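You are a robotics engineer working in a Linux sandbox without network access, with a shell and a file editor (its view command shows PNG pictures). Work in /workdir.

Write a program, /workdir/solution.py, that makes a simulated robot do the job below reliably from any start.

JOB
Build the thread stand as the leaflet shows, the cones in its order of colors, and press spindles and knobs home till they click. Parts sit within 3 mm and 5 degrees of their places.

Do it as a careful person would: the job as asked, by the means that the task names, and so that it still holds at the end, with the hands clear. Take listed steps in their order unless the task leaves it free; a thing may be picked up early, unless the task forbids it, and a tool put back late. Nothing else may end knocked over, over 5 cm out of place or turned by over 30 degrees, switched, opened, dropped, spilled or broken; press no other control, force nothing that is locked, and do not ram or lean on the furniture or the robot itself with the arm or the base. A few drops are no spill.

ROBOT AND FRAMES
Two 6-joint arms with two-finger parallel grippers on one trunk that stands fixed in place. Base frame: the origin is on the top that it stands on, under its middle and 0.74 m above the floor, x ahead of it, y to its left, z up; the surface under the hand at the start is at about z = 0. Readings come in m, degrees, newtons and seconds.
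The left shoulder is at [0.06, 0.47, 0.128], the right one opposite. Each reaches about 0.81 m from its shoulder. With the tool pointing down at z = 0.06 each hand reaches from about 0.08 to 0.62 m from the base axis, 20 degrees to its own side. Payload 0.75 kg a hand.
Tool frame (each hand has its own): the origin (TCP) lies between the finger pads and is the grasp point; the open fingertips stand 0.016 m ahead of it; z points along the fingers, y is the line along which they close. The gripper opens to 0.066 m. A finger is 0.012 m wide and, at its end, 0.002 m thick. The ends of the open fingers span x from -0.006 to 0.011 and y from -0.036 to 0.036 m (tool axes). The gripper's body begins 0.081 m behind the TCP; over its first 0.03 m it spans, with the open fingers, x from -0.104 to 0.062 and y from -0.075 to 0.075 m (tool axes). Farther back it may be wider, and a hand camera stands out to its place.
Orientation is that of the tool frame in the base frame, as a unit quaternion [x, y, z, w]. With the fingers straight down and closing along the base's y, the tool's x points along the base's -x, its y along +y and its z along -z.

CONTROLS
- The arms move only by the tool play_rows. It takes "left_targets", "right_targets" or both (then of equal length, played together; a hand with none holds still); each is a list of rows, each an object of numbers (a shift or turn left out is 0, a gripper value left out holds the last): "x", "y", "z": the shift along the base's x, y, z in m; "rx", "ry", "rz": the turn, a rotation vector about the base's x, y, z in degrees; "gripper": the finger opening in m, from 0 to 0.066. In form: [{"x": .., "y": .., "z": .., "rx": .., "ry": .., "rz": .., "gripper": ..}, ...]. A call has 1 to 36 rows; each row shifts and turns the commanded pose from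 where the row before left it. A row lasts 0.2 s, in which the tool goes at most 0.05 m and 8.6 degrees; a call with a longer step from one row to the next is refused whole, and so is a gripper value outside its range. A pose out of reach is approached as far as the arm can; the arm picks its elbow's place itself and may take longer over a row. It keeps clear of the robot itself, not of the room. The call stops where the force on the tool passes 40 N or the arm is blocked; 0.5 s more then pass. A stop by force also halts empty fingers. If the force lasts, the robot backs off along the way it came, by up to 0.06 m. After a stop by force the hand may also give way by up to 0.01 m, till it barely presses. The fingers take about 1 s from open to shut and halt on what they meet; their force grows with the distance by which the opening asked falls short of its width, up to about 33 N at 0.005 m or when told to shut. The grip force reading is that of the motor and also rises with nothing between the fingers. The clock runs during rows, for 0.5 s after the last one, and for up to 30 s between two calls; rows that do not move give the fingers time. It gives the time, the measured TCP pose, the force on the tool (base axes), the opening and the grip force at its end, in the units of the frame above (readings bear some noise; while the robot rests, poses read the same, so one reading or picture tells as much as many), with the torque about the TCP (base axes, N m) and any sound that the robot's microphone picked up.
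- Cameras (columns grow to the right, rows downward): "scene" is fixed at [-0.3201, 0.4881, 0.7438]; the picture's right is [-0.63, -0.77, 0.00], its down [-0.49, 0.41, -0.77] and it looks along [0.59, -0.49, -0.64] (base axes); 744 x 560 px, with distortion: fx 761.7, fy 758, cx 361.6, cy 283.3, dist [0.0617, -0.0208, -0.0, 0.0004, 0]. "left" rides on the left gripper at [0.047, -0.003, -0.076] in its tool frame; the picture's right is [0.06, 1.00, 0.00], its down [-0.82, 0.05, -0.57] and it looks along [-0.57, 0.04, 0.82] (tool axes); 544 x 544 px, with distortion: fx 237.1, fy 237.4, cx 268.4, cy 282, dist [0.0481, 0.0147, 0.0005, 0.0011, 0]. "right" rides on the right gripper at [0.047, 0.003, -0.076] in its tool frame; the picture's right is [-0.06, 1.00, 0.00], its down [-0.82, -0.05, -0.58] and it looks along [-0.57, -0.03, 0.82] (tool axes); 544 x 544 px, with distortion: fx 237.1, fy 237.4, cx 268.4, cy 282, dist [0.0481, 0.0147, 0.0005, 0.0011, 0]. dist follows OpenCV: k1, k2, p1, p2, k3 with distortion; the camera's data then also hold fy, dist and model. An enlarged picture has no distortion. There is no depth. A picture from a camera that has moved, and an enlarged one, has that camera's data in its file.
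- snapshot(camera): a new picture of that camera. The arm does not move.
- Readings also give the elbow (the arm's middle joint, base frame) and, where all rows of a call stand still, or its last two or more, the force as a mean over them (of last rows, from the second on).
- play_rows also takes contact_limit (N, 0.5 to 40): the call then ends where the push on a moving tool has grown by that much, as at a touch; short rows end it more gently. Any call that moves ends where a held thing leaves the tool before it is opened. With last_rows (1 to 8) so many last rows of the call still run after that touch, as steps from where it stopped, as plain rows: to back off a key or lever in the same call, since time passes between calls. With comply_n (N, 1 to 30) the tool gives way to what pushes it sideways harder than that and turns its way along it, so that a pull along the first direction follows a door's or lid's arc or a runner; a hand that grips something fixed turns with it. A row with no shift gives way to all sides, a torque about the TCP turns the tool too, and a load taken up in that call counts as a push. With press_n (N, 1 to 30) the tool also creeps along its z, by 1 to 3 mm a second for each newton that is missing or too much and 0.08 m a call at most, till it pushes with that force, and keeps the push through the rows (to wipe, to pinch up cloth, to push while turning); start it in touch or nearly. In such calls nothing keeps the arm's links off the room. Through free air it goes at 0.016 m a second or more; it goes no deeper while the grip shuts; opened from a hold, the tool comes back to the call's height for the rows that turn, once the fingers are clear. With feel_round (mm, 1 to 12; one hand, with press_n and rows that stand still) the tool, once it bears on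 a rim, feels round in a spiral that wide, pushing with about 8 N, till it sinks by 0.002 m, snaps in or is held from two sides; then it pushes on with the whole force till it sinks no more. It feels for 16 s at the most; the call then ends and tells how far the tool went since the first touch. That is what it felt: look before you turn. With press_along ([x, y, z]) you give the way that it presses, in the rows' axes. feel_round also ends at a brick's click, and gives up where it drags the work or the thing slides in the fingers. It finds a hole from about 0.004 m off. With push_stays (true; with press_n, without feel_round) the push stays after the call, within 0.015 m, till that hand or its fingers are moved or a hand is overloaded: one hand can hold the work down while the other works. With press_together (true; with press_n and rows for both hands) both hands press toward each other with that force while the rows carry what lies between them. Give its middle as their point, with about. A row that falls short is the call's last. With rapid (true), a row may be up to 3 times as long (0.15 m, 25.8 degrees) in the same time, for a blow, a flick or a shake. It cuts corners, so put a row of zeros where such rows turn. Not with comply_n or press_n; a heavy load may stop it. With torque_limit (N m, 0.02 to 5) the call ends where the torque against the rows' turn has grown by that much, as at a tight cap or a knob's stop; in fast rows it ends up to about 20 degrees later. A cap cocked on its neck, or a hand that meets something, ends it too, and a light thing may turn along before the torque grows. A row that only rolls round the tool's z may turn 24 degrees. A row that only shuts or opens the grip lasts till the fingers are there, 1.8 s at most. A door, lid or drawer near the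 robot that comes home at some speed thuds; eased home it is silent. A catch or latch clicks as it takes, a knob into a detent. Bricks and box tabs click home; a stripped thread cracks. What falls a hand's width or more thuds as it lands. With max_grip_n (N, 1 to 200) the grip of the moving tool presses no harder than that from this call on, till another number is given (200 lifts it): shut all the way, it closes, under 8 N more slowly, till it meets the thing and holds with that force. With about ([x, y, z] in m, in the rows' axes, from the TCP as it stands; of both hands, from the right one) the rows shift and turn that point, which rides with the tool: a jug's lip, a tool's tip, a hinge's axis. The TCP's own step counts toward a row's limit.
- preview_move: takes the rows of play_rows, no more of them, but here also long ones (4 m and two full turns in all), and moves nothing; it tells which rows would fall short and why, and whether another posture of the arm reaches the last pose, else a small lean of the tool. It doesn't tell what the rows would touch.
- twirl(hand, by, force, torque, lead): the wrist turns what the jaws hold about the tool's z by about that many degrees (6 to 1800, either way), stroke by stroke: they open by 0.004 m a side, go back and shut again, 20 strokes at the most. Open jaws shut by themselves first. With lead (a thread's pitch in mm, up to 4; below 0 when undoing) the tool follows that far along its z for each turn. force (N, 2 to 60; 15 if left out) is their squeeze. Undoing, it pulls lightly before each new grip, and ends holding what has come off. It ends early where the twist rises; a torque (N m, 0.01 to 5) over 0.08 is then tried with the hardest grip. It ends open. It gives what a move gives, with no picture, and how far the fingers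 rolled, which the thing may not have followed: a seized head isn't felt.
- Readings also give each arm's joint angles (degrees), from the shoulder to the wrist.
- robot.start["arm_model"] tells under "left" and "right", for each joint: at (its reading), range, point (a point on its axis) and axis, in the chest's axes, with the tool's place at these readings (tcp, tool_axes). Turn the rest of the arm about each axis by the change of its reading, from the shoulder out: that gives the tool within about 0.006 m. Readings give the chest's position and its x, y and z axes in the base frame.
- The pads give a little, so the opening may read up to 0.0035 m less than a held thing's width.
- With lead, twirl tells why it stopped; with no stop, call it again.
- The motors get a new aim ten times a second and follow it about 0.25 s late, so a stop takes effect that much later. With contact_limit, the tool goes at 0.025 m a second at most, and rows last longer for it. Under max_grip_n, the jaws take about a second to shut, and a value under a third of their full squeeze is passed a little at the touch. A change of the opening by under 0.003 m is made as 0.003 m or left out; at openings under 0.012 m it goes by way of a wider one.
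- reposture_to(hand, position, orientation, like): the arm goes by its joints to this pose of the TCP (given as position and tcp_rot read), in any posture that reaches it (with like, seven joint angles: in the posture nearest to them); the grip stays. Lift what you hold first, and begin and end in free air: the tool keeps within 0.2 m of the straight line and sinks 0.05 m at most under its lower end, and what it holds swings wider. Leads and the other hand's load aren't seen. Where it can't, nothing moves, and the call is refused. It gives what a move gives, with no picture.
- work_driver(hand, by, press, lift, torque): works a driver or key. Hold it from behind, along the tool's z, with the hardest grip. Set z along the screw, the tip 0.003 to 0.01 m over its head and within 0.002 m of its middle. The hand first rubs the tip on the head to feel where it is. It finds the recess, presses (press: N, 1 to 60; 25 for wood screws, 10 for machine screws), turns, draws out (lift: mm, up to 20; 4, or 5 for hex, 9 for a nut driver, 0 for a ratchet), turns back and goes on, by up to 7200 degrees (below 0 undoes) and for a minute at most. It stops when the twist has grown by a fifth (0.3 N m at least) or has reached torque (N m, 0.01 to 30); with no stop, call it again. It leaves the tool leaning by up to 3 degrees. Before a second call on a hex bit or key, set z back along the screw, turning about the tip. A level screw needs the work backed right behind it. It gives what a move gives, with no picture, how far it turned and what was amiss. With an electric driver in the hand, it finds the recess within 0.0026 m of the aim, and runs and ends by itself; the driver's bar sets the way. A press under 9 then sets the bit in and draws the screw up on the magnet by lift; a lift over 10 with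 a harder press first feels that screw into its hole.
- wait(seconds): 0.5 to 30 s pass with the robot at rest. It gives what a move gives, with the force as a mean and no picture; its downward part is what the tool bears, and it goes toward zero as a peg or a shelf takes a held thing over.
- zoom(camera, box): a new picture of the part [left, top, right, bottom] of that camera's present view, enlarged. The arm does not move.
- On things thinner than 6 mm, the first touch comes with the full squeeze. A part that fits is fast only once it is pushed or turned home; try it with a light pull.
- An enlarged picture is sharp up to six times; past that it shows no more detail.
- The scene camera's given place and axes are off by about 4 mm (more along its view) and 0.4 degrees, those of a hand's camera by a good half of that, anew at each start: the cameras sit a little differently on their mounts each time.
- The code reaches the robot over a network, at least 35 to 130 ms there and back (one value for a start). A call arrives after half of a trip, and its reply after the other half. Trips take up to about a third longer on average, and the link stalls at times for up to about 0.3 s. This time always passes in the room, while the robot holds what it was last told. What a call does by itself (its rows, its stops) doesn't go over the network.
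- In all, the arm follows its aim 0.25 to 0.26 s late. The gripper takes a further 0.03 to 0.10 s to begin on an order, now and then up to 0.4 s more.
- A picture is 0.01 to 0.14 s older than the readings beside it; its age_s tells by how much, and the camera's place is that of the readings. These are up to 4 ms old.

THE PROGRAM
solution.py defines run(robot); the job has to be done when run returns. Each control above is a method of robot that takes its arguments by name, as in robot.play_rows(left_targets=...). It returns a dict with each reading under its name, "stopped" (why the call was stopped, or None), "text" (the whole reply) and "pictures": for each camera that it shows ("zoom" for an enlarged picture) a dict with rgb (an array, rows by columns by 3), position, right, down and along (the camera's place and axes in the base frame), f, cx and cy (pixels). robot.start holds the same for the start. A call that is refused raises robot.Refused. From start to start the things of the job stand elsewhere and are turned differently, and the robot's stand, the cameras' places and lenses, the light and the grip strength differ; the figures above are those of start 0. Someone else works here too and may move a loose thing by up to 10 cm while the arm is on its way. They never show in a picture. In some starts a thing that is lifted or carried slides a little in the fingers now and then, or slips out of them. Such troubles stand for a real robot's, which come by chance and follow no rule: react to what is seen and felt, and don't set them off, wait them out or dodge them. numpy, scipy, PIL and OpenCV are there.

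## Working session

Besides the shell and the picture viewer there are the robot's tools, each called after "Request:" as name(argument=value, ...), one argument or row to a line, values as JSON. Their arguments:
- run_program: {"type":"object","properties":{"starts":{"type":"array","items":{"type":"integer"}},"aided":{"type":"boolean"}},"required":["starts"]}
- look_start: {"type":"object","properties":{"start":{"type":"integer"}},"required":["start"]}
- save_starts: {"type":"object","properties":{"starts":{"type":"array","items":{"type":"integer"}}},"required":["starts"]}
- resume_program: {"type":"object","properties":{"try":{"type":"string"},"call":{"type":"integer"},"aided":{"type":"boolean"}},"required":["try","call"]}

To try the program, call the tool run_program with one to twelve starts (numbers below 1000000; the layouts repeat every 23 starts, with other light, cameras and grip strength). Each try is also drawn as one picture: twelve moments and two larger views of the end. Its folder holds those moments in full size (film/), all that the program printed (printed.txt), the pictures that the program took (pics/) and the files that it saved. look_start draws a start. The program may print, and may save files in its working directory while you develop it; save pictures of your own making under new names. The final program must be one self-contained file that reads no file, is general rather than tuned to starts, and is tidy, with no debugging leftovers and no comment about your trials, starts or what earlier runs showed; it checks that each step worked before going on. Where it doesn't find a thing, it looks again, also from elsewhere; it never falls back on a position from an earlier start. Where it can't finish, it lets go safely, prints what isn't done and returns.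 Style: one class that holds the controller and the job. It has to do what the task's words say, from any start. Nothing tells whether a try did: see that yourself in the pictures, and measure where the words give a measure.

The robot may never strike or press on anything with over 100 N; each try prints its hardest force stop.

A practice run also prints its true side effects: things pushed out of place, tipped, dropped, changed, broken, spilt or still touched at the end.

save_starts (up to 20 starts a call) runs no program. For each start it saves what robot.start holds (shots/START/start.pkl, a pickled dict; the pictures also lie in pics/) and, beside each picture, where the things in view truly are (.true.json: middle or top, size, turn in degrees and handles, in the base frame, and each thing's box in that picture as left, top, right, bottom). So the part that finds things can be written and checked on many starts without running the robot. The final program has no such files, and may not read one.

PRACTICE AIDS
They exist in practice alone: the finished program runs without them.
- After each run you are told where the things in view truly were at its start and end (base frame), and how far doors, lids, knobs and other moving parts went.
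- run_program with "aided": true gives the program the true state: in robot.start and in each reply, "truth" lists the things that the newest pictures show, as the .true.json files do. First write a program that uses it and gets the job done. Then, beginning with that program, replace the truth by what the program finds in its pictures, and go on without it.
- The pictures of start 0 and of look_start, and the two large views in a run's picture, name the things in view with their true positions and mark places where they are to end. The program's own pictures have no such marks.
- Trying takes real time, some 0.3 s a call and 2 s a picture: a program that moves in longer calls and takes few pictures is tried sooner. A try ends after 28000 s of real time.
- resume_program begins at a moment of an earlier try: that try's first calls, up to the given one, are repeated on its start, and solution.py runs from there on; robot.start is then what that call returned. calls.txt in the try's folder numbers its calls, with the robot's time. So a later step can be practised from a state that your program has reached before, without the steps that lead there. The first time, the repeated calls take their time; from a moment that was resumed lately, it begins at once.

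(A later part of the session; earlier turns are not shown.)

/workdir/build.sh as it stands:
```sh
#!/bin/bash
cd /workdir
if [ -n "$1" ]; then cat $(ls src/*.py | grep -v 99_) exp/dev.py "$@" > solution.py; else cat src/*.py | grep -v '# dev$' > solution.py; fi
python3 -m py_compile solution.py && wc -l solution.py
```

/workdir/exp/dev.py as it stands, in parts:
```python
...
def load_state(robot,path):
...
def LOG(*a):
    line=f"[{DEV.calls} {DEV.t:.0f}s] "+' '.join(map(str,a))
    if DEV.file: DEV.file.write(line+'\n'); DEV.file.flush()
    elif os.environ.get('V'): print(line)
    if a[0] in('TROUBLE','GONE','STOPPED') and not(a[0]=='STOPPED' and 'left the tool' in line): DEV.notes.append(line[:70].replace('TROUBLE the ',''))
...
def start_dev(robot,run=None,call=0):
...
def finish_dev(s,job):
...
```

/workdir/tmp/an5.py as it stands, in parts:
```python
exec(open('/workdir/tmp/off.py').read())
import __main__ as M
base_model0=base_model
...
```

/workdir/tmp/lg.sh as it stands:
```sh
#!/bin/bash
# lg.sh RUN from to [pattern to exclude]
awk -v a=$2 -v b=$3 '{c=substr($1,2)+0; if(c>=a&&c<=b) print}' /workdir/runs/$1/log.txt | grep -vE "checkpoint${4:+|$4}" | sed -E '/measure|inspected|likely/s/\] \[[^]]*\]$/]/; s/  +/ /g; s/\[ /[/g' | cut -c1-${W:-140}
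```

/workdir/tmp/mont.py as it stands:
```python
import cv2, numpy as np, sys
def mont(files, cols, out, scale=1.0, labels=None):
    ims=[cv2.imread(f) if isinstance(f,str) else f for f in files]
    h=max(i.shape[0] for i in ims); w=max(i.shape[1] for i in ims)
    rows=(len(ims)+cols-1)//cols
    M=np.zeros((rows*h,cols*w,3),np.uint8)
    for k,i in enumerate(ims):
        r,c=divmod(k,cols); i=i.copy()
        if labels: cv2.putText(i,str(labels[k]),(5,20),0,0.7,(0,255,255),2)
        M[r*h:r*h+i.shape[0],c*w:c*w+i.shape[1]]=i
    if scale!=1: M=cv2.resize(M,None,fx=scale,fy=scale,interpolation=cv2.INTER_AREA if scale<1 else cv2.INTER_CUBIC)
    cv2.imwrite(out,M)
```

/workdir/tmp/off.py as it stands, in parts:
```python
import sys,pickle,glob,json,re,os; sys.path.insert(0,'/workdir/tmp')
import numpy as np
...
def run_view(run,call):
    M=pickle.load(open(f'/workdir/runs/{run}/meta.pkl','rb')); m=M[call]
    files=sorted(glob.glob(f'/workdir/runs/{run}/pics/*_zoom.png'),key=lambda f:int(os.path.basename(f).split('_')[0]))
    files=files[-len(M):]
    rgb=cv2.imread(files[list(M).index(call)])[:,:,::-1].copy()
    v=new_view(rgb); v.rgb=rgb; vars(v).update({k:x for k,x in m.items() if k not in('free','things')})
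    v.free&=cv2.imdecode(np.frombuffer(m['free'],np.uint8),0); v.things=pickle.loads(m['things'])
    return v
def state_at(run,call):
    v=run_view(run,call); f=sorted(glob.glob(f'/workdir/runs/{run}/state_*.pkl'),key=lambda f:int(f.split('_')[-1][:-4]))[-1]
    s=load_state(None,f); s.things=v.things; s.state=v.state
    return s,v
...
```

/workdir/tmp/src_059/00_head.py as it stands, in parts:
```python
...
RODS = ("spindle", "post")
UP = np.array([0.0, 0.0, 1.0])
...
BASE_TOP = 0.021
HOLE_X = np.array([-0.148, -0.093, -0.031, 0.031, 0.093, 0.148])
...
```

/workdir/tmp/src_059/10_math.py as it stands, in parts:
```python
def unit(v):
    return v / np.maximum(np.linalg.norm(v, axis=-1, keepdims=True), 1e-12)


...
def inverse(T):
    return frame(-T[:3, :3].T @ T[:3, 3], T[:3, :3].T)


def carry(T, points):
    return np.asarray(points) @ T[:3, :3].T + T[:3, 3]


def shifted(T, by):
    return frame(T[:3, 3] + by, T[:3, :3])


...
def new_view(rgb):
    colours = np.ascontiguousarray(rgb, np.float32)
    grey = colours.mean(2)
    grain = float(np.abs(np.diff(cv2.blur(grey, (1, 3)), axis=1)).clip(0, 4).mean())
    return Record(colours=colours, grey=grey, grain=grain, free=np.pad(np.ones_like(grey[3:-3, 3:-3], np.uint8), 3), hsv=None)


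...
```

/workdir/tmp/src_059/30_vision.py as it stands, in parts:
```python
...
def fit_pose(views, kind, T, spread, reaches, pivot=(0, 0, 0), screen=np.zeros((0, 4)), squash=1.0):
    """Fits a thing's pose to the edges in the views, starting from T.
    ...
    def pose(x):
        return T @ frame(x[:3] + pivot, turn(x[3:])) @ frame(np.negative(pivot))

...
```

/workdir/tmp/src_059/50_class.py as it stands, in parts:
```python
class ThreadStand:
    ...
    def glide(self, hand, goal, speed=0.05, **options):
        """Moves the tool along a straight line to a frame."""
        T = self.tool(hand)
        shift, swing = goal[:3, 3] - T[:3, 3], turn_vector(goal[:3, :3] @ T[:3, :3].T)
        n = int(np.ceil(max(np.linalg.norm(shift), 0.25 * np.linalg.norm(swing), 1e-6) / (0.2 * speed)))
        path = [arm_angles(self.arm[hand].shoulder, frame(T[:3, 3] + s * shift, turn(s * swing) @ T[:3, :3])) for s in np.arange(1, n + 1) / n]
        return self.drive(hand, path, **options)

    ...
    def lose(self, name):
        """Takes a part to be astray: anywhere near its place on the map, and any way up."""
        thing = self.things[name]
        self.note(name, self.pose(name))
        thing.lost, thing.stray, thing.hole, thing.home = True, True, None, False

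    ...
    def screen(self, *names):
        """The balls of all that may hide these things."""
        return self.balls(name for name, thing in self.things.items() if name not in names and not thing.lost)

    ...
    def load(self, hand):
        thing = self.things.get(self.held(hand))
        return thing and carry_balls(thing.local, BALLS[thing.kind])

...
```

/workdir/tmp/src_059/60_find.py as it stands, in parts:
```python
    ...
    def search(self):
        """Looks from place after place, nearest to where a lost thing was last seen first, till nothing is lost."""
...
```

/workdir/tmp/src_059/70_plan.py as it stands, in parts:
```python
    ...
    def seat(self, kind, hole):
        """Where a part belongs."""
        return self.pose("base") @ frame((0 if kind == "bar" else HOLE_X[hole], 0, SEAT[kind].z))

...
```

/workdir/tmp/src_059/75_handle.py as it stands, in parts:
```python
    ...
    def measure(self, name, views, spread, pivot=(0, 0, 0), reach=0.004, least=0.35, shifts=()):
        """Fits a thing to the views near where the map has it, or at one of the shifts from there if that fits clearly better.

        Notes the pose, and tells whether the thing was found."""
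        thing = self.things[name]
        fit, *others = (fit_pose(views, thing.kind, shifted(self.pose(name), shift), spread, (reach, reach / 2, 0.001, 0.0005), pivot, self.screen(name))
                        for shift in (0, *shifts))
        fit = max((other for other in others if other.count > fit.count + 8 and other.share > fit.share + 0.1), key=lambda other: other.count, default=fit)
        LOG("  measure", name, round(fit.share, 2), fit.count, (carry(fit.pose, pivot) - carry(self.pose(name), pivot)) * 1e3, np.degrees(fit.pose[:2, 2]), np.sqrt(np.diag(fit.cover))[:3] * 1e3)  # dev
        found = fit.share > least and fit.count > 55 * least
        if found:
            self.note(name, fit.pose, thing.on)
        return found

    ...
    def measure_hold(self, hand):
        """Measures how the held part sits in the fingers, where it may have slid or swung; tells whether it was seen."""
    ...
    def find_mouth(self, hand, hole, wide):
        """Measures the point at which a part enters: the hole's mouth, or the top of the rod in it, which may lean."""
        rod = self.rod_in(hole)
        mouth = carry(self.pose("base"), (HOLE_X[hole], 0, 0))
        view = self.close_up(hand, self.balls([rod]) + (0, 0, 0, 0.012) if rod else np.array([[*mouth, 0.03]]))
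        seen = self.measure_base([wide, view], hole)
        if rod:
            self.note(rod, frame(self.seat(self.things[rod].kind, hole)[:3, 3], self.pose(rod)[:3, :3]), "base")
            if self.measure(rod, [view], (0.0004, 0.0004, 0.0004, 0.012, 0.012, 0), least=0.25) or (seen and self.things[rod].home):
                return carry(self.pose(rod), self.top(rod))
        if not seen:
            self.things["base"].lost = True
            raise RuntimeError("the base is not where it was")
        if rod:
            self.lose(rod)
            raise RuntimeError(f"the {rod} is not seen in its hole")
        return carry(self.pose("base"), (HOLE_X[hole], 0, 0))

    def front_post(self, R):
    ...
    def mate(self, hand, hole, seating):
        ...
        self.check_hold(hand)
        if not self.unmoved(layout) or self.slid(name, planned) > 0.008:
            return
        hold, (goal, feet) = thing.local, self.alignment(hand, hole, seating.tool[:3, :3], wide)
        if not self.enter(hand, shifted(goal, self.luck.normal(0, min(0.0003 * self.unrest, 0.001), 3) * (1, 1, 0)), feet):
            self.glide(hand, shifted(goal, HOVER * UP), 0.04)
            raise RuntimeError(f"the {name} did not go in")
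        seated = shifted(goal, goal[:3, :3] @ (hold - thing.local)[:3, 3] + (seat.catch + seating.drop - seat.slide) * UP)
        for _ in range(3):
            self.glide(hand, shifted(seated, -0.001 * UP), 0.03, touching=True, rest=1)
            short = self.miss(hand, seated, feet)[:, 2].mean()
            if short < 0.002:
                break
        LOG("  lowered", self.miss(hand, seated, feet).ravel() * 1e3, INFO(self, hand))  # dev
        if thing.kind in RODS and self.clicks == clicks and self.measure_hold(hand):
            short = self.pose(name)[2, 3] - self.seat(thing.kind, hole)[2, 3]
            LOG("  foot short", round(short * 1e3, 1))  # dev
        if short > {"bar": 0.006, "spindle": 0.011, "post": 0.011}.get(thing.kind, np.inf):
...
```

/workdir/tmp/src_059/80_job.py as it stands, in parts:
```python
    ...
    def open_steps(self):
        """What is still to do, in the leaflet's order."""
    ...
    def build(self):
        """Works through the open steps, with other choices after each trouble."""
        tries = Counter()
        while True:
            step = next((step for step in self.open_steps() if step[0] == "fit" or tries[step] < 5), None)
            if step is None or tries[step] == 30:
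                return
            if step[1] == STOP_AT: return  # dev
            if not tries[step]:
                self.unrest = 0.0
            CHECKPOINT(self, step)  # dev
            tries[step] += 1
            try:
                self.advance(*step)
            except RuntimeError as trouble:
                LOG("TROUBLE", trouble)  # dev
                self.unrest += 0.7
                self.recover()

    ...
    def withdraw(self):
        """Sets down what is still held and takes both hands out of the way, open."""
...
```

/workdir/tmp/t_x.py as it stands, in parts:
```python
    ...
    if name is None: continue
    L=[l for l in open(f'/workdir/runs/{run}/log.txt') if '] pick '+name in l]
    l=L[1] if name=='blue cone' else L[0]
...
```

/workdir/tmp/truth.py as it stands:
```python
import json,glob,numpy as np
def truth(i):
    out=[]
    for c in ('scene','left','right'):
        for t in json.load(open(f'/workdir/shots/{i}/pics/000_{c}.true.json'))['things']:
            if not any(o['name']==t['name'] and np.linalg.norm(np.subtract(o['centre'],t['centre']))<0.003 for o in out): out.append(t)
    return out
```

```bash
cd /workdir && grep -h "measure base" runs/05[789]_start*/log.txt | awk '{print $5, $6}' | python3 -c "
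import sys, numpy as np
a=np.array([list(map(float,l.split())) for l in sys.stdin])
print(len(a))
print(np.histogram(a[:,0],bins=np.arange(0,1.05,0.1)))
print(np.percentile(a[:,1],[1,5,10,25,50,75]))
"; grep -h "measure base" runs/05[789]_start*/log.txt | python3 -c "
import sys,re
for l in sys.stdin:
    m=re.search(r'base (\S+) (\d+) \[([^\]]*)\]',l)
    v=list(map(float,m.group(3).split()))
    if max(map(abs,v))>2.0: print(l.strip()[:140])
"; grep -n "measure base" runs/056_start79/log.txt | tail -40 | cut -c1-140
```

```text
854
(array([  5,   0,   0,   0,   1,   7,  59, 218, 363, 201]), array([0. , 0.1, 0.2, 0.3, 0.4, 0.5, 0.6, 0.7, 0.8, 0.9, 1. ]))
[ 34.53  59.3   85.3  132.   158.   178.  ]
[612 992s]   measure base 0.95 127 [-2.32 -0.07  0.48] [-0. -0.] [0.04 0.05 0.32]
[554 903s]   measure base 0.75 137 [-0.42  2.1   0.26] [0.03 0.05] [0.1  0.04 0.3 ]
[478 766s]   measure base 0.75 190 [-0.08  2.25  0.19] [-0.03  0.05] [0.15 0.03 0.18]
[505 802s]   measure base 0.86 142 [-0.21 -3.53 -0.02] [-0.01  0.01] [0.16 0.04 0.26]
[621 972s]   measure base 0.93 157 [3.64 0.63 0.3 ] [0.03 0.02] [0.04 0.05 0.26]
[669 1107s]   measure base 0.92 153 [-2.92 -0.76 -0.04] [-0.01 -0.  ] [0.04 0.05 0.28]
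[455 731s]   measure base 0.73 134 [0.43 2.52 0.02] [0.01 0.05] [0.11 0.04 0.29]
[483 768s]   measure base 0.83 179 [ 0.1  -2.05  0.04] [0.03 0.07] [0.3  0.03 0.17]
[520 798s]   measure base 0.67 137 [-0.72  2.02  0.3 ] [-0.01  0.04] [0.09 0.04 0.21]
[625 998s]   measure base 0.94 177 [2.59 0.1  0.41] [0.01 0.01] [0.04 0.05 0.27]
[558 890s]   measure base 1.0 88 [ 2.06  0.13 -0.08] [0.02 0.06] [0.11 0.07 0.31]
[594 936s]   measure base 0.99 133 [-2.2   0.04  0.43] [0.02 0.01] [0.04 0.04 0.29]
[472 755s]   measure base 0.74 131 [-0.17  2.08  0.04] [0.02 0.04] [0.11 0.05 0.3 ]
[589 907s]   measure base 0.62 58 [ -1.77 -29.95  -0.01] [ 0. -0.] [3.   0.24 0.8 ]
[581 914s]   measure base 0.93 158 [3.83 0.36 0.31] [0.01 0.01] [0.04 0.05 0.26]
[615 958s]   measure base 0.44 36 [-2.02 -0.09 -0.04] [ 0. -0.] [3.   0.35 0.8 ]
[637 964s]   measure base 0.84 41 [2.31 0.04 0.05] [-0.  0.] [3.   0.26 0.8 ]
25:[96 207s]   measure base 0.91 159 [ 0.06 -0.04  0.07] [ 0.07 -0.06] [0.08 0.03 0.16]
38:[148 286s]   measure base 0.85 182 [-0.27  0.13 -0.02] [0.06 0.03] [0.05 0.03 0.16]
51:[176 332s]   measure base 0.85 192 [ 0.3  -0.06  0.16] [0.03 0.01] [0.05 0.03 0.16]
64:[218 398s]   measure base 0.85 168 [-0.17  0.1   0.32] [0.03 0.07] [0.04 0.04 0.18]
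70:[232 420s]   measure base 0.87 163 [-0.25 -0.2  -0.17] [-0.01  0.02] [0.05 0.03 0.18]
76:[243 434s]   measure base 0.8 172 [ 0.52  0.16 -0.11] [-0. -0.] [0.08 0.03 0.16]
82:[255 455s]   measure base 0.78 159 [-0.25  0.21  0.34] [0.04 0.09] [0.1  0.04 0.25]
89:[267 470s]   measure base 0.83 157 [ 0.09 -0.33  0.15] [0.   0.07] [0.05 0.04 0.23]
105:[297 525s]   measure base 0.77 157 [0.01 0.06 0.29] [0.03 0.02] [0.06 0.04 0.19]
123:[329 572s]   measure base 0.71 151 [-0.14  0.26  0.11] [0.06 0.08] [0.1  0.04 0.2 ]
141:[375 638s]   measure base 0.76 159 [ 0.11 -0.3   0.32] [ 0.01 -0.06] [0.07 0.03 0.18]
160:[406 681s]   measure base 0.8 175 [-0.3  -0.04  0.35] [ 0.03 -0.01] [0.05 0.03 0.16]
208:[484 817s]   measure base 0.73 127 [ 1.79 -0.57  1.1 ] [ 0.16 -0.05] [1.25 0.43 0.52]
248:[553 954s]   measure base 0.0 0 [0. 0. 0.] [0. 0.] [3.  3.  0.8]
263:[579 997s]   measure base 0.76 130 [-1.37  1.28  0.23] [0.03 0.04] [0.12 0.05 0.31]
314:[671 1161s]   measure base 0.85 95 [-0.07 -0.03  0.25] [ 0.04 -0.05] [0.7  0.21 0.32]
329:[696 1210s]   measure base 0.93 38 [ 0.06 -0.89 -0.11] [-0.01 -0.04] [0.3  0.2  0.48]
786:[1158 2212s]   measure base 0.0 0 [0. 0. 0.] [0. 0.] [3.  3.  0.8]
792:[1164 2216s]   measure base 0.0 0 [0. 0. 0.] [0. 0.] [3.  3.  0.8]
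798:[1170 2222s]   measure base 0.0 0 [0. 0. 0.] [0. 0.] [3.  3.  0.8]
804:[1176 2228s]   measure base 0.0 0 [0. 0. 0.] [0. 0.] [3.  3.  0.8]
810:[1182 2235s]   measure base 0.0 0 [0. 0. 0.] [0. 0.] [3.  3.  0.8]
816:[1188 2242s]   measure base 0.0 0 [0. 0. 0.] [0. 0.] [3.  3.  0.8]
822:[1194 2251s]   measure base 0.0 0 [0. 0. 0.] [0. 0.] [3.  3.  0.8]
828:[1200 2262s]   measure base 0.0 0 [0. 0. 0.] [0. 0.] [3.  3.  0.8]
834:[1206 2268s]   measure base 0.0 0 [0. 0. 0.] [0. 0.] [3.  3.  0.8]
840:[1212 2280s]   measure base 0.12 10 [ 0.21 -3.78 -0.11] [ 0.02 -0.01] [0.32 0.31 0.65]
861:[1244 2348s]   measure base 0.57 121 [ 0.85  1.62 -0.  ] [ 0.04 -0.03] [0.36 0.09 0.36]
868:[1296 2415s]   measure base 0.58 111 [ 0.08  2.02 -0.18] [ 0.05 -0.02] [0.13 0.1  0.35]
878:[1329 2458s]   measure base 0.55 125 [-0.11 -0.08 -0.5 ] [ 0.01 -0.03] [0.26 0.09 0.29]
980:[1483 2736s]   measure base 0.22 32 [0.78 1.74 0.46] [ 0.05 -0.02] [0.2  0.36 0.35]
```

```bash
cd /workdir && nproc && cat > tmp/t_base.py <<'EOF'
import sys; sys.path.insert(0,'/workdir/tmp')
from off import *
from multiprocessing import Pool
cv2.setNumThreads(1)
def work(run):
    out=[]
    M=pickle.load(open(f'/workdir/runs/{run}/meta.pkl','rb'))
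    files=sorted(glob.glob(f'/workdir/runs/{run}/pics/*_zoom.png'),key=lambda f:int(os.path.basename(f).split('_')[0]))[-len(M):]
    keys=list(M)
    def view(call):
        m=M[call]; rgb=cv2.imread(files[keys.index(call)])[:,:,::-1].copy()
        v=new_view(rgb); vars(v).update({k:x for k,x in m.items() if k not in('free','things')})
        v.free&=cv2.imdecode(np.frombuffer(m['free'],np.uint8),0); v.things=pickle.loads(m['things']); return v
    f=sorted(glob.glob(f'/workdir/runs/{run}/state_*.pkl'),key=lambda f:int(f.split('_')[-1][:-4]))[-1]
    s=load_state(None,f)
    for l in open(f'/workdir/runs/{run}/log.txt'):
        if 'measure base' not in l: continue
        c=int(l.split()[0][1:])
        if c not in M: continue
        w=[k for k in keys if k<c and M[k]['f']<245][-1]
        v,wide=view(c),view(w); s.things=v.things; s.state=v.state
        s.things['base'].local[2,3]=BASE_TOP
        T=s.pose('base'); look=v.pose[:3,3]+v.pose[:3,2]*0.15
        hole=np.argmin(np.abs(HOLE_X-carry(inverse(T),look)[0]))
        fits=[fit_pose([wide,v],'base',shifted(T,d*T[:3,0]),(0.003,0.003,0.0008,0.003,0.003,0.01),(0.004,0.002,0.001,0.0005),np.array([HOLE_X[hole],0,0]),s.screen('base')) for d in (0,-.03,-.02,-.01,.01,.02,.03)]
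        out.append((run,c,[(f.share,f.count,np.sqrt(f.cover[0,0])*1e3,(inverse(T)@f.pose)[0,3]*1e3) for f in fits]))
    return out
if __name__=='__main__':
    runs=[os.path.basename(os.path.dirname(p)) for p in sorted(glob.glob('/workdir/runs/05[89]_start*/meta.pkl'))]+['056_start79']
    with Pool(int(sys.argv[1])) as p: R=sum(p.map(work,runs,1),[])
    pickle.dump(R,open('/workdir/tmp/t_base.pkl','wb'))
EOF
time OMP_NUM_THREADS=1 OPENBLAS_NUM_THREADS=1 timeout 560 python3 tmp/t_base.py $(nproc)
```

```text
2multiprocessing.pool.RemoteTraceback: 
"""
Traceback (most recent call last):
  File "/workdir/tmp/t_base.py", line 20, in work
    w=[k for k in keys if k<c and M[k]['f']<245][-1]
      ~~~~~~~~~~~~~~~~~~~~~~~~~~~~~~~~~~~~~~~~~~^^^^
IndexError: list index out of range
"""

The above exception was the direct cause of the following exception:

Traceback (most recent call last):
  File "/workdir/tmp/t_base.py", line 30, in <module>
    with Pool(int(sys.argv[1])) as p: R=sum(p.map(work,runs,1),[])
                                            ~~~~~^^^^^^^^^^^^^
IndexError: list index out of range

real	0m1.516s
user	0m1.038s
sys	0m0.231s
```

```bash
cd /workdir && python3 - <<'EOF'
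import pickle
M=pickle.load(open('/workdir/runs/059_start115/meta.pkl','rb'))
print([(k,round(M[k]['f'])) for k in list(M)[:90]])
EOF
```

```text
[(3, 255), (5, 274), (7, 385), (9, 347), (11, 351), (13, 313), (15, 370), (17, 338), (19, 376), (21, 367), (23, 304), (25, 406), (27, 370), (30, 271), (32, 388), (34, 343), (36, 357), (38, 331), (40, 386), (42, 340), (44, 388), (46, 384), (48, 302), (50, 407), (52, 386), (54, 255), (56, 255), (58, 255), (60, 255), (62, 255), (65, 255), (67, 255), (69, 255), (71, 255), (73, 255), (75, 255), (76, 889), (78, 982), (79, 255), (83, 583), (86, 255), (87, 574), (88, 970), (107, 574), (110, 954), (112, 1280), (113, 255), (118, 811), (120, 255), (121, 823), (122, 1116), (133, 824), (136, 1226), (138, 983), (139, 255), (145, 581), (147, 255), (148, 587), (149, 1017), (158, 594), (161, 992), (163, 1426), (164, 255), (169, 848), (171, 255), (172, 898), (173, 1298), (184, 898), (187, 1425), (190, 255), (191, 1368), (201, 255), (202, 1388), (214, 255), (215, 1363), (226, 255), (227, 1361), (238, 1430), (239, 255), (241, 1045), (242, 255), (252, 694), (255, 255), (256, 699), (257, 973), (263, 700), (265, 701), (267, 702), (269, 705), (273, 1045)]
```

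```bash
cd /workdir && sed -i "s/M\[k\]\['f'\]<245/M[k]['f']<275/" tmp/t_base.py && time OMP_NUM_THREADS=1 OPENBLAS_NUM_THREADS=1 timeout 570 python3 tmp/t_base.py 2 && python3 - <<'EOF'
import pickle,numpy as np
R=pickle.load(open('/workdir/tmp/t_base.pkl','rb'))
print(len(R))
for run,c,f in R:
    n=f[0]; o=[x for x in f[1:] if x[1]>n[1]+3 and x[0]>n[0]+0.03 and abs(x[3]-n[3])>3]
    if o: print(run,c,np.round(n,2),[np.round(x,2).tolist() for x in sorted(o,key=lambda x:-x[1])[:2]])
EOF
```

```text
612
059_start115 451 [ 7.10e-01  1.27e+02  1.20e-01 -6.70e-01] [[0.75, 137.0, 0.08, -18.11], [0.74, 134.0, 0.13, 19.94]]
059_start115 589 [ 0.51 48.    3.    0.  ] [[0.62, 58.0, 3.0, 30.0], [0.6, 57.0, 3.0, 20.0]]
059_start118 439 [8.10e-01 1.38e+02 2.10e-01 6.00e-02] [[0.92, 142.0, 0.23, -17.62]]
056_start79 1158 [0. 0. 3. 0.] [[0.67, 18.0, 0.39, -20.52]]
056_start79 1164 [0. 0. 3. 0.] [[0.7, 14.0, 0.38, -20.64]]
056_start79 1170 [0. 0. 3. 0.] [[0.56, 18.0, 0.39, -20.13]]
056_start79 1176 [0. 0. 3. 0.] [[0.67, 18.0, 0.39, -20.84]]
056_start79 1182 [0. 0. 3. 0.] [[0.74, 17.0, 0.39, -20.38]]
056_start79 1188 [0. 0. 3. 0.] [[0.75, 18.0, 0.39, -20.36]]
056_start79 1194 [0. 0. 3. 0.] [[0.78, 21.0, 0.42, -20.51], [0.12, 9.0, 0.5, 21.2]]
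056_start79 1200 [0. 0. 3. 0.] [[0.62, 13.0, 0.39, -20.49]]
056_start79 1206 [0. 0. 3. 0.] [[0.69, 18.0, 0.42, -19.77]]
056_start79 1212 [ 0.12 10.    0.31  4.5 ] [[0.51, 21.0, 0.36, -20.78]]
056_start79 1244 [  0.57 121.     0.36  -1.62] [[0.78, 165.0, 0.08, -21.01]]
056_start79 1296 [  0.58 111.     0.13  -2.02] [[0.78, 152.0, 0.08, -19.49]]
056_start79 1329 [5.50e-01 1.25e+02 2.60e-01 1.10e-01] [[0.91, 175.0, 0.11, -17.42], [0.74, 155.0, 0.11, -10.85]]
056_start79 1483 [ 0.2  27.    0.15 -1.84] [[0.82, 94.0, 0.06, -17.72]]
real	1m29.522s
user	2m38.830s
sys	0m9.858s
```

```bash
cd /workdir && grep -H -B2 "foot short" runs/05[789]_start*/log.txt | python3 -c "
import sys,re
L=[l.rstrip() for l in sys.stdin if l.strip()!='--']
rows=[]
for i,l in enumerate(L):
    if 'foot short' in l:
        h=L[i-1]; m=re.search(r'hold (\w+) \d (\S+) (\d+) moved \[([^\]]*)\]',h)
        lo=re.search(r'lowered \[([^\]]*)\]',L[i-2])
        rows.append((float(l.split()[-1]),l.split('/')[1],l.split('[')[1].split()[0],m.group(1),m.group(2),m.group(3),m.group(4),lo and lo.group(1)))
rows.sort(reverse=True)
print(len(rows))
for r in rows[:25]: print(r)
import numpy as np
print(np.histogram([r[0] for r in rows],bins=np.arange(-4,20,2)))
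"; W=150 tmp/lg.sh 056_start79 740 1160 "likely|inspected|pinch|width|at grasp" | grep -E "post|try|lowered|TROUBLE" | head -50
```

```text
213
(16.0, '058_start99', '512', 'post', '0.69', '71', ' -6.23   0.29 -15.57', ' 1.24  0.36 -0.12')
(11.7, '059_start118', '579', 'post', '0.73', '51', '-7.04 -0.04 -7.86', '-1.3   0.62  1.16')
(11.6, '059_start118', '541', 'post', '0.78', '57', '-8.34  0.22 -8.34', '-0.21  0.61 -0.17')
(8.7, '057_start86', '133', 'spindle', '0.64', '61', '-1.43 -0.21 -7.04', ' 0.88 -0.46  0.01')
(8.4, '058_start98', '104', 'spindle', '0.64', '59', '-2.35  0.12 -6.45', '0.32 0.16 0.15')
(8.0, '057_start90', '633', 'post', '0.77', '105', '-1.64 -0.36  1.07', ' 0.53 -0.98  7.79')
(7.9, '059_start112', '106', 'spindle', '0.66', '60', '-1.48 -0.37 -6.3 ', ' 0.21 -1.41 -0.08')
(7.9, '058_start101', '149', 'spindle', '0.57', '52', '-2.42  0.48 -5.85', '-0.23 -0.47  0.18')
(7.8, '057_start85', '103', 'spindle', '0.62', '58', '-4.47  0.81 -5.62', '-1.11  1.53 -0.01')
(7.3, '058_start101', '100', 'spindle', '0.63', '60', '-2.94  0.24 -5.66', '-0.07  0.55 -0.26')
(6.2, '058_start99', '533', 'post', '0.62', '73', '-7.51 -0.43 -1.94', ' 0.31  0.23 -0.07')
(5.8, '057_start88', '191', 'spindle', '0.63', '53', '-0.55  0.3  -4.65', ' 0.05 -0.97 -0.37')
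(5.4, '057_start96', '546', 'post', '0.64', '88', '-0.54  0.13  0.47', '-0.25  0.32  5.45')
(5.3, '059_start120', '174', 'spindle', '0.7', '57', '-1.48  0.28 -3.96', '-0.29 -0.26 -0.13')
(4.6, '059_start120', '127', 'spindle', '0.66', '63', '-0.73  0.3  -2.11', '-0.25 -0.96  1.02')
(4.5, '058_start106', '175', 'spindle', '0.67', '55', '-2.04 -0.05 -3.38', ' 0.22 -0.11 -0.35')
(4.4, '059_start109', '119', 'spindle', '0.47', '46', '-5.68  0.91  1.04', '-0.22  0.67  1.87')
(4.0, '059_start120', '150', 'spindle', '0.66', '46', '-1.11 -0.61 -2.31', '0.47 0.31 0.4 ')
(3.7, '059_start118', '601', 'post', '0.64', '47', '-3.47  0.18 -3.63', '-0.73  0.29 -1.28')
(3.7, '058_start100', '602', 'post', '0.84', '127', '-1.34 -0.71  0.65', ' 0.71 -1.44  3.53')
(3.5, '058_start107', '135', 'spindle', '0.73', '69', '-2.89  0.02  0.54', '0.47 0.03 1.95')
(3.3, '059_start117', '142', 'spindle', '0.59', '57', '-1.2   0.1   0.64', '-0.84  0.92  1.97')
(3.2, '057_start86', '105', 'spindle', '0.48', '48', '-3.42  0.12 -0.33', ' 0.69 -1.36  0.19')
(3.0, '059_start113', '100', 'spindle', '0.57', '55', '-5.91  0.24  1.2 ', '-0.01 -0.17 -0.42')
(3.0, '058_start104', '131', 'spindle', '0.62', '60', ' 0.35  0.33 -0.04', ' 0.12 -0.77  1.56')
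(array([  0,  13, 160,  22,   7,   5,   3,   2,   0,   0,   1]), array([-4, -2,  0,  2,  4,  6,  8, 10, 12, 14, 16, 18]))
[1145 2188s] pick post 2 left lean 38 cost 6.9 gape 0.024 [0. 0. 40.]
[1147 2194s] measure post 2 0.72 102 [-1.17 1.14 0.75] [-0.08 0.11]
[1153 2201s] hold post 2 0.84 114 moved [0.51 0.17 0.11] [0.01 -0.1 -0.01] w 10.6
[1153 2201s] mate post 2 5 cost 2.7 0
[1157 2212s] hold post 2 0.72 98 moved [0.34 -0.18 -0.11] [-0.09 0.12 0.07] w 10.6
[1158 2212s] TROUBLE the base is not where it was
[1160 2214s] hold post 2 0.71 97 moved [-0.02 -0. 0. ] [-0. 0. 0.] w 10.6
[1160 2214s] mate post 2 5 cost 2.7 0
```

```bash
cd /workdir && W=170 tmp/lg.sh 056_start79 440 1150 "likely|inspected|pinch|width|at grasp" | grep -E "post|try|lowered|TROUBLE|HEARD" | head -48; diff <(cat tmp/src_052/75_handle.py) src/75_handle.py | grep -n -A6 -B6 "foot short" | head -60
```

```text
[493 827s] try [-0.1 -0.1 1.5] [-0.1 0. -2.1] [-0.4 -0.8 -7.6] lag [0.]
[494 831s] lowered [0.11 -0.14 -0.89] F[-1.4 0.1 3.1] w38.9 stop=None
[511 860s] TROUBLE cut blue cone
[561 963s] try [0.1 -0.2 1.2] [0.4 0.1 -1.3] [-0.7 -1.4 -6.4] lag [-0.]
[562 967s] lowered [1.15 0.07 -0.22] F[-0.2 2.8 6. ] w36.3 stop=None
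[597 1018s] try [-0.4 -0.4 2.7] [0.1 1.6 -2.6] [0.7 0.3 -3.1] [0.1 0.1 -7. ] lag [-0.]
[598 1021s] lowered [0.71 -0.65 -0.67] F[1.3 -2.8 3.3] w36.0 stop=None
[615 1052s] HEARD heard: thud
[616 1053s] TROUBLE cut yellow cone
[678 1170s] try [-0.2 -0.1 1.9] [-0.3 0.2 -1.2] [-0.7 0.7 -7. ] lag [0.]
[679 1174s] lowered [0.88 -0.14 -0.35] F[0.9 -0.7 4.7] w38.6 stop=None
[682 1177s] pick post 1 left lean 38 cost 4.7 gape 0.024 [0. 0. 40.]
[685 1190s] measure post 1 0.88 126 [-0.88 0.21 0.32] [-0.04 0.07]
[692 1199s] hold post 1 0.39 53 moved [1.79 0.15 -1.43] [-1.54 -0. 1.26] w 10.6
[692 1199s] mate post 1 5 cost 1.7 0
[695 1210s] hold post 1 0.44 60 moved [1.64 -1.12 -0.28] [0.64 0.69 -0.53] w 10.6
[713 1233s] try [-1.1 2.4 -2.8] [-0.5 1. -2.9] [-0.1 -1.8 -3.4] [0.1 -3. -3.7] lag 0.0
[716 1239s] lowered [1.45 -1.03 -0.08] F[-7.3 8.2 19.2] w11.9 stop=None
[719 1242s] measure post 1 0.0 0 [0. 0. 0.] [0. 0.]
[719 1242s] TROUBLE the post 1 is not seen at its seat
[1145 2188s] pick post 2 left lean 38 cost 6.9 gape 0.024 [0. 0. 40.]
[1147 2194s] measure post 2 0.72 102 [-1.17 1.14 0.75] [-0.08 0.11]
69->                 return
70-287c310,313
71-<         if name == "bar" and short > 0.006:
72----
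73->         if thing.kind in RODS and self.clicks == clicks and self.measure_hold(hand):
74->             short = self.pose(name)[2, 3] - self.seat(thing.kind, hole)[2, 3]
75:>             LOG("  foot short", round(short * 1e3, 1))  # dev
76->         if short > {"bar": 0.006, "spindle": 0.011, "post": 0.011}.get(thing.kind, np.inf):
77-289c315
78-<             raise RuntimeError("the bar is not on both posts")
79----
80->             raise RuntimeError(f"the {name} did not go down")
81-323c349
```

```bash
cd /workdir && W=190 tmp/lg.sh 058_start99 495 540 "measure|pinch|width|at grasp"; echo; W=190 tmp/lg.sh 059_start118 520 605 "measure|pinch|width|at grasp"; python3 - <<'EOF'
import glob,re,collections
C=collections.Counter(); F=[]
for f in sorted(glob.glob('/workdir/runs/05[2789]_start*/log.txt')):
    kind=None
    for l in open(f):
        c=int(l.split()[0][1:]) if l[0]=='[' else 0
        if '] mate ' in l: kind=l.split()[3]
        if '  try ' in l: t=c
        if 'lowered' in l and kind in('post','spindle'): C[kind,c-t]+=1
print(C)
EOF
```

```text
[495 775s] hold post 2 0.72 98 moved [-0.06 0.02 0.06] [0.03 -0.01 -0.02] w 10.5
[510 792s] try [0.6 0.5 2.5] [1.4 0.4 -0.6] [0.4 1.1 1.7] [0.7 0.3 -1.2] [-0.3 -0.4 -4.9] lag 0.0
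[511 794s] lowered [1.24 0.36 -0.12] F[-1.1 0.1 7.2] w10.5 stop=None
[512 794s] hold post 2 0.69 71 moved [-6.23 0.29 -15.57] [-2.27 -0.26 1.88] w 10.5
[512 794s] foot short 16.0
[513 797s] TROUBLE the post 2 did not go down
[515 798s] hold post 2 0.65 78 moved [7.33 0.01 11.67] [0.48 0.04 -0.41] w 10.5
[515 798s] mate post 2 5 cost 1.0 0
[518 807s] hold post 2 0.71 98 moved [0.44 -0.08 2.23] [0.35 0.03 -0.3 ] w 10.5
[521 810s] hold post 2 0.67 92 moved [-0.09 -0.01 -0.01] [-0.03 -0.01 0.02] w 10.5
[531 821s] try [0.3 -0. 0.9] [-0.2 -0.4 -3.1] [0.1 -0.7 -5.9] lag 0.0
[532 823s] lowered [0.31 0.23 -0.07] F[8.5 5.3 9. ] w10.5 stop=None
[533 823s] hold post 2 0.62 73 moved [-7.51 -0.43 -1.94] [2. 0.23 -1.6 ] w 10.5
[533 823s] foot short 6.2
[536 827s] pick post 1 left lean 0 cost 0.0 gape 0.024 [0. 0. 40.]

[527 829s] hold post 1 0.77 69 moved [0.47 0.52 0.24] [-0.01 -0.12 0.01] w 10.6
[527 829s] mate post 1 5 cost 1.4 0
[529 837s] hold post 1 0.86 75 moved [0.06 0.07 -0.45] [-0.19 -0.01 0.19] w 10.6
[532 839s] hold post 1 0.82 71 moved [0.03 -0.06 0.17] [0.09 0.04 -0.09] w 10.6
[539 847s] try [1.2 0.1 1.8] [-0.5 0.2 -1.8] [-0.6 -0.5 -4.8] lag 0.0
[540 849s] lowered [-0.21 0.61 -0.17] F[2.6 -2.7 7.3] w10.6 stop=None
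[541 849s] hold post 1 0.78 57 moved [-8.34 0.22 -8.34] [-0.68 -0.24 0.73] w 10.6
[541 849s] foot short 11.6
[542 852s] TROUBLE the post 1 did not go down
[544 853s] hold post 1 0.74 53 moved [2.13 -0.09 2.62] [0.38 0.15 -0.41] w 10.6
[544 853s] mate post 1 5 cost 1.6 0
[546 856s] hold post 1 0.68 50 moved [3.31 0.03 2.37] [-0.21 -0.03 0.23] w 10.6
[549 858s] hold post 1 0.69 52 moved [-2.54 -0.09 -2.1 ] [0.07 0.04 -0.07] w 10.6
[577 891s] try [3.4 2.3 3.7] [3.1 2. 1.5] [-0.4 -2. -2.9] [-0.6 -1.4 -2.7] [-1.4 -0.5 -4.6] lag 0.0
[578 894s] lowered [-1.3 0.62 1.16] F[4.6 2.5 2.8] w10.8 stop=None
[579 894s] hold post 1 0.73 51 moved [-7.04 -0.04 -7.86] [-0.87 0.03 0.95] w 10.8
[579 894s] foot short 11.7
[580 896s] TROUBLE the post 1 did not go down
[582 898s] hold post 1 0.73 52 moved [2.22 -0.22 2.01] [0.14 0.38 -0.16] w 10.8
[582 898s] mate post 1 5 cost 2.1 0
[584 900s] hold post 1 0.71 52 moved [2.59 0.01 1.11] [-0.41 -0.06 0.46] w 10.8
[587 903s] hold post 1 0.72 53 moved [4.23 -0.04 4.75] [0.39 -0.05 -0.44] w 10.8
[587 903s] mate post 1 5 cost 2.1 0
[589 905s] hold post 1 0.81 62 moved [0.5 0.02 0.79] [0.12 -0.07 -0.13] w 10.8
[592 908s] hold post 1 0.84 66 moved [-0.28 0.04 0.61] [0.25 -0.05 -0.28] w 10.8
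[599 916s] try [0.4 0. 1.7] [-0.2 -0.1 -2.4] [-0.4 0.5 -5.3] lag 0.0
[600 918s] lowered [-0.73 0.29 -1.28] F[1.8 1. 3.1] w10.8 stop=None
[601 918s] hold post 1 0.64 47 moved [-3.47 0.18 -3.63] [-0.14 -0.16 0.16] w 10.8
[601 918s] foot short 3.7
[604 921s] pick post 2 left lean 0 cost 0.0 gape 0.024 [0. 0. 40.]
Counter({('spindle', 1): 181, ('post', 1): 89, ('post', 3): 6, ('spindle', 3): 4, ('spindle', 2): 3, ('post', 2): 2})
```

```bash
cd /workdir && python3 - <<'EOF'
import re
p='src/75_handle.py'; s=open(p).read()
old=s[s.index('        thing = self.things[name]\n        fit, *others'):s.index('        LOG("  measure", name')]
new='''        thing, T = self.things[name], self.pose(name)
        fit, *others = (fit_pose(views, thing.kind, shifted(T, shift), spread, (reach, reach / 2, 0.001, 0.0005), pivot, self.screen(name))
                        for shift in (0, *shifts))
        others = [other for other, way in zip(others, (unit(shift) @ T[:3, :3] for shift in shifts))
                  if other.count > 1.2 * fit.count + 8 and other.share > fit.share + 0.15 and way @ other.cover[:3, :3] @ way < 0.002 ** 2]
        fit = max(others, key=lambda other: other.count, default=fit)
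'''
s=s.replace(old,new)
s=s.replace('''        if not seen:
            self.things["base"].lost = True
            raise RuntimeError("the base is not where it was")
        if rod:
            self.lose(rod)
            raise RuntimeError(f"the {rod} is not seen in its hole")
        return carry(self.pose("base"), (HOLE_X[hole], 0, 0))
''','''        elif seen:
            return carry(self.pose("base"), (HOLE_X[hole], 0, 0))
        self.things["base"].lost = True
        if seen:
            self.lose(rod)
        raise RuntimeError(f"the {rod if seen else 'base'} is not where it was")
''')
s=s.replace('''        for _ in range(3):
            self.glide(hand, shifted(seated, -0.001 * UP)''','''        for resisted in (False, True, True):
            self.glide(hand, shifted(seated, -0.001 * UP)''')
s=s.replace('''        if thing.kind in RODS and self.clicks == clicks and self.measure_hold(hand):
            short = self.pose(name)[2, 3] - self.seat(thing.kind, hole)[2, 3]
''','''        if resisted and thing.kind in RODS and self.clicks == clicks and self.measure_hold(hand):
            short, thing.local = self.pose(name)[2, 3] - self.seat(thing.kind, hole)[2, 3], hold
''')
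open(p,'w').write(s)
p='src/80_job.py'; s=open(p).read()
s=s.replace('''        except RuntimeError as trouble:
            undone = [f"build the stand''','''        except Exception as trouble:
            undone = [f"build the stand''')
open(p,'w').write(s)
EOF
diff tmp/src_059/75_handle.py src/75_handle.py; W=170 tmp/lg.sh 059_start117 560 640 "pinch|width" | grep -B6 -A8 "did not reach"
```

```text
11,12c11,12
<         thing = self.things[name]
<         fit, *others = (fit_pose(views, thing.kind, shifted(self.pose(name), shift), spread, (reach, reach / 2, 0.001, 0.0005), pivot, self.screen(name))
---
>         thing, T = self.things[name], self.pose(name)
>         fit, *others = (fit_pose(views, thing.kind, shifted(T, shift), spread, (reach, reach / 2, 0.001, 0.0005), pivot, self.screen(name))
14c14,16
<         fit = max((other for other in others if other.count > fit.count + 8 and other.share > fit.share + 0.1), key=lambda other: other.count, default=fit)
---
>         others = [other for other, way in zip(others, (unit(shift) @ T[:3, :3] for shift in shifts))
>                   if other.count > 1.2 * fit.count + 8 and other.share > fit.share + 0.15 and way @ other.cover[:3, :3] @ way < 0.002 ** 2]
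>         fit = max(others, key=lambda other: other.count, default=fit)
89,92c91,94
<         if not seen:
<             self.things["base"].lost = True
<             raise RuntimeError("the base is not where it was")
<         if rod:
---
>         elif seen:
>             return carry(self.pose("base"), (HOLE_X[hole], 0, 0))
>         self.things["base"].lost = True
>         if seen:
94,95c96
<             raise RuntimeError(f"the {rod} is not seen in its hole")
<         return carry(self.pose("base"), (HOLE_X[hole], 0, 0))
---
>         raise RuntimeError(f"the {rod if seen else 'base'} is not where it was")
304c305
<         for _ in range(3):
---
>         for resisted in (False, True, True):
310,311c311,312
<         if thing.kind in RODS and self.clicks == clicks and self.measure_hold(hand):
<             short = self.pose(name)[2, 3] - self.seat(thing.kind, hole)[2, 3]
---
>         if resisted and thing.kind in RODS and self.clicks == clicks and self.measure_hold(hand):
>             short, thing.local = self.pose(name)[2, 3] - self.seat(thing.kind, hole)[2, 3], hold
[599 906s] foot short 1.4
[602 909s] measure post 2 0.91 144 [0.33 -0.22 0.36] [0.01 0.1 ]
[602 909s] pick bar right lean 20 cost 1.6 gape 0.04 [0. 0. 40.]
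[605 920s] measure bar 0.95 192 [0.71 -0.11 0.22] [0. 0.1]
[608 922s] measure bar 0.94 187 [0.04 -0.01 0.29] [-0. 0.08]
[615 930s] at grasp [-2.49 -2.1 -6.9 ]
[616 931s] TROUBLE the right hand did not reach the bar
[616 931s] pick bar left lean 28 cost 3.7 gape 0.04 [0. 0. 40.]
[619 943s] measure bar 0.91 183 [0.25 2.46 -0.36] [-0.01 -0.07]
[622 945s] measure bar 0.81 160 [-0.08 0.03 0.12] [-0.01 -0.09]
[627 951s] at grasp [0.16 -0.26 -0.68]
[630 955s] hold bar 0.79 143 moved [0.09 0.12 0.14] [-0.02 0.2 0.01] w 21.1
[630 955s] mate bar 0 cost 0.4 0
[633 960s] measure base 0.0 0 [0. 0. 0.] [0. 0.]
[633 960s] measure post 2 0.43 41 [-0.04 -0.09 0.04] [0.22 -0.12]
```

```bash
cd /workdir && ls runs/059_start115/ | tr '\n' ' ' | cut -c1-900; cat exp/j1.py; cat > exp/j4.py <<'EOF'
def run(robot):
    s=start_dev(robot,'059_start115',591)
    s.things['base'].lost=True
    def job():
        s.build(); s.withdraw()
        if s.open_steps(): raise RuntimeError(str(s.open_steps()[:2]))
    finish_dev(s,job)
EOF
./build.sh exp/j4.py; sed -n 585,595p runs/059_start115/calls.txt | cut -c1-120
```

```text
calls.txt film film.png log.txt meta.pkl pics printed.txt solution.py state_1000.pkl state_110.pkl state_118.pkl state_136.pkl state_145.pkl state_161.pkl state_169.pkl state_187.pkl state_199.pkl state_211.pkl state_224.pkl state_236.pkl state_252.pkl state_273.pkl state_292.pkl state_309.pkl state_315.pkl state_317.pkl state_330.pkl state_350.pkl state_363.pkl state_382.pkl state_390.pkl state_405.pkl state_415.pkl state_433.pkl state_447.pkl state_465.pkl state_473.pkl state_490.pkl state_499.pkl state_52.pkl state_522.pkl state_530.pkl state_552.pkl state_564.pkl state_574.pkl state_586.pkl state_591.pkl state_599.pkl state_76.pkl state_800.pkl state_83.pkl state_997.pkl 
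def run(robot):
    s=start_dev(robot,'053_start70',623)
    global STOP_AT
    STOP_AT='post'
    finish_dev(s,s.build)
2094 solution.py
585 901.3 s play_rows
586 901.3 s zoom
587 907.1 s play_rows
588 907.2 s zoom
589 907.2 s zoom
590 908.9 s play_rows
591 909.0 s zoom
592 915.4 s play_rows
593 915.4 s zoom
594 915.5 s zoom
595 917.7 s play_rows
```

Request:
resume_program(
  try="059_start115",
  call=591,
)

```text
start 115: the program ran to its end; ended at 1250 s after 161 calls; force stops 0; side effects: none; picture: runs/060_start115/film.png
truly, at the start (base frame, m): thread stand base middle [0.269, 0.007, 0.011], turned -92.0 degrees; felt pad middle [0.379, -0.1, 0.005], turned 95.0 degrees; embroidery cone middle [0.373, 0.015, 0.035], turned 2.0 degrees; felt pad middle [0.424, -0.404, 0.005], turned -24.0 degrees; embroidery cone middle [0.104, 0.11, 0.035], turned 20.0 degrees; felt pad middle [0.418, -0.273, 0.005], turned 145.0 degrees; embroidery cone middle [0.393, -0.185, 0.035], turned -100.0 degrees; felt pad middle [0.02, -0.132, 0.005], turned 139.0 degrees; embroidery cone middle [0.255, -0.258, 0.035], turned 167.0 degrees; thread guide bar middle [0.449, 0.023, 0.017], turned -87.0 degrees; guide post middle [0.281, 0.314, 0.091], turned -117.0 degrees; guide post middle [0.241, 0.233, 0.091], turned -117.0 degrees; spindle middle [0.242, 0.334, 0.053], turned -117.0 degrees; spindle middle [0.222, 0.293, 0.053], turned -117.0 degrees; spindle middle [0.202, 0.253, 0.053], turned -117.0 degrees; spindle middle [0.261, 0.274, 0.053], turned -117.0 degrees
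truly, at the end (base frame, m): thread stand base middle [0.269, 0.007, 0.011], turned -92.0 degrees; felt pad middle [0.272, -0.087, 0.026], turned 99.0 degrees; embroidery cone middle [0.279, 0.099, 0.066], turned 5.0 degrees; felt pad middle [0.277, 0.037, 0.026], turned -93.0 degrees; embroidery cone middle [0.276, 0.038, 0.066], turned 36.0 degrees; felt pad middle [0.274, -0.025, 0.026], turned 161.0 degrees; embroidery cone middle [0.275, -0.024, 0.066], turned -74.0 degrees; felt pad middle [0.279, 0.099, 0.026], turned -161.0 degrees; embroidery cone middle [0.273, -0.087, 0.066], turned -178.0 degrees; thread guide bar middle [0.054, -0.212, 0.005], turned -179.0 degrees; guide post middle [0.28, 0.155, 0.092], turned -136.0 degrees; guide post middle [0.27, -0.141, 0.092], turned 174.0 degrees; spindle middle [0.276, 0.038, 0.054], turned -141.0 degrees; spindle middle [0.274, -0.024, 0.054], turned -164.0 degrees; spindle middle [0.278, 0.1, 0.054], turned -91.0 degrees; post knob middle [0.164, 0.001, 0.01], turned -4.0 degrees
[749 1235s] TROUBLE no post can be taken; [749 1235s] TROUBLE no post can be taken; [749 1235s] TROUBLE no post can be taken; [749 1235s] TROUBLE no post can be taken; [749 1235s] TROUBLE no post can be taken; [749 1235s] TROUBLE no post can be taken; [749 1235s] TROUBLE no post can be taken; [749 1235s] TROUBLE no post can be taken; [749 1235s] TROUBLE no post can be taken; [749 1235s] TROUBLE no post can be taken
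GAVE UP: [('fit', 'post', 5), ('fit', 'bar', 0)] calls 752 cpu 116
```

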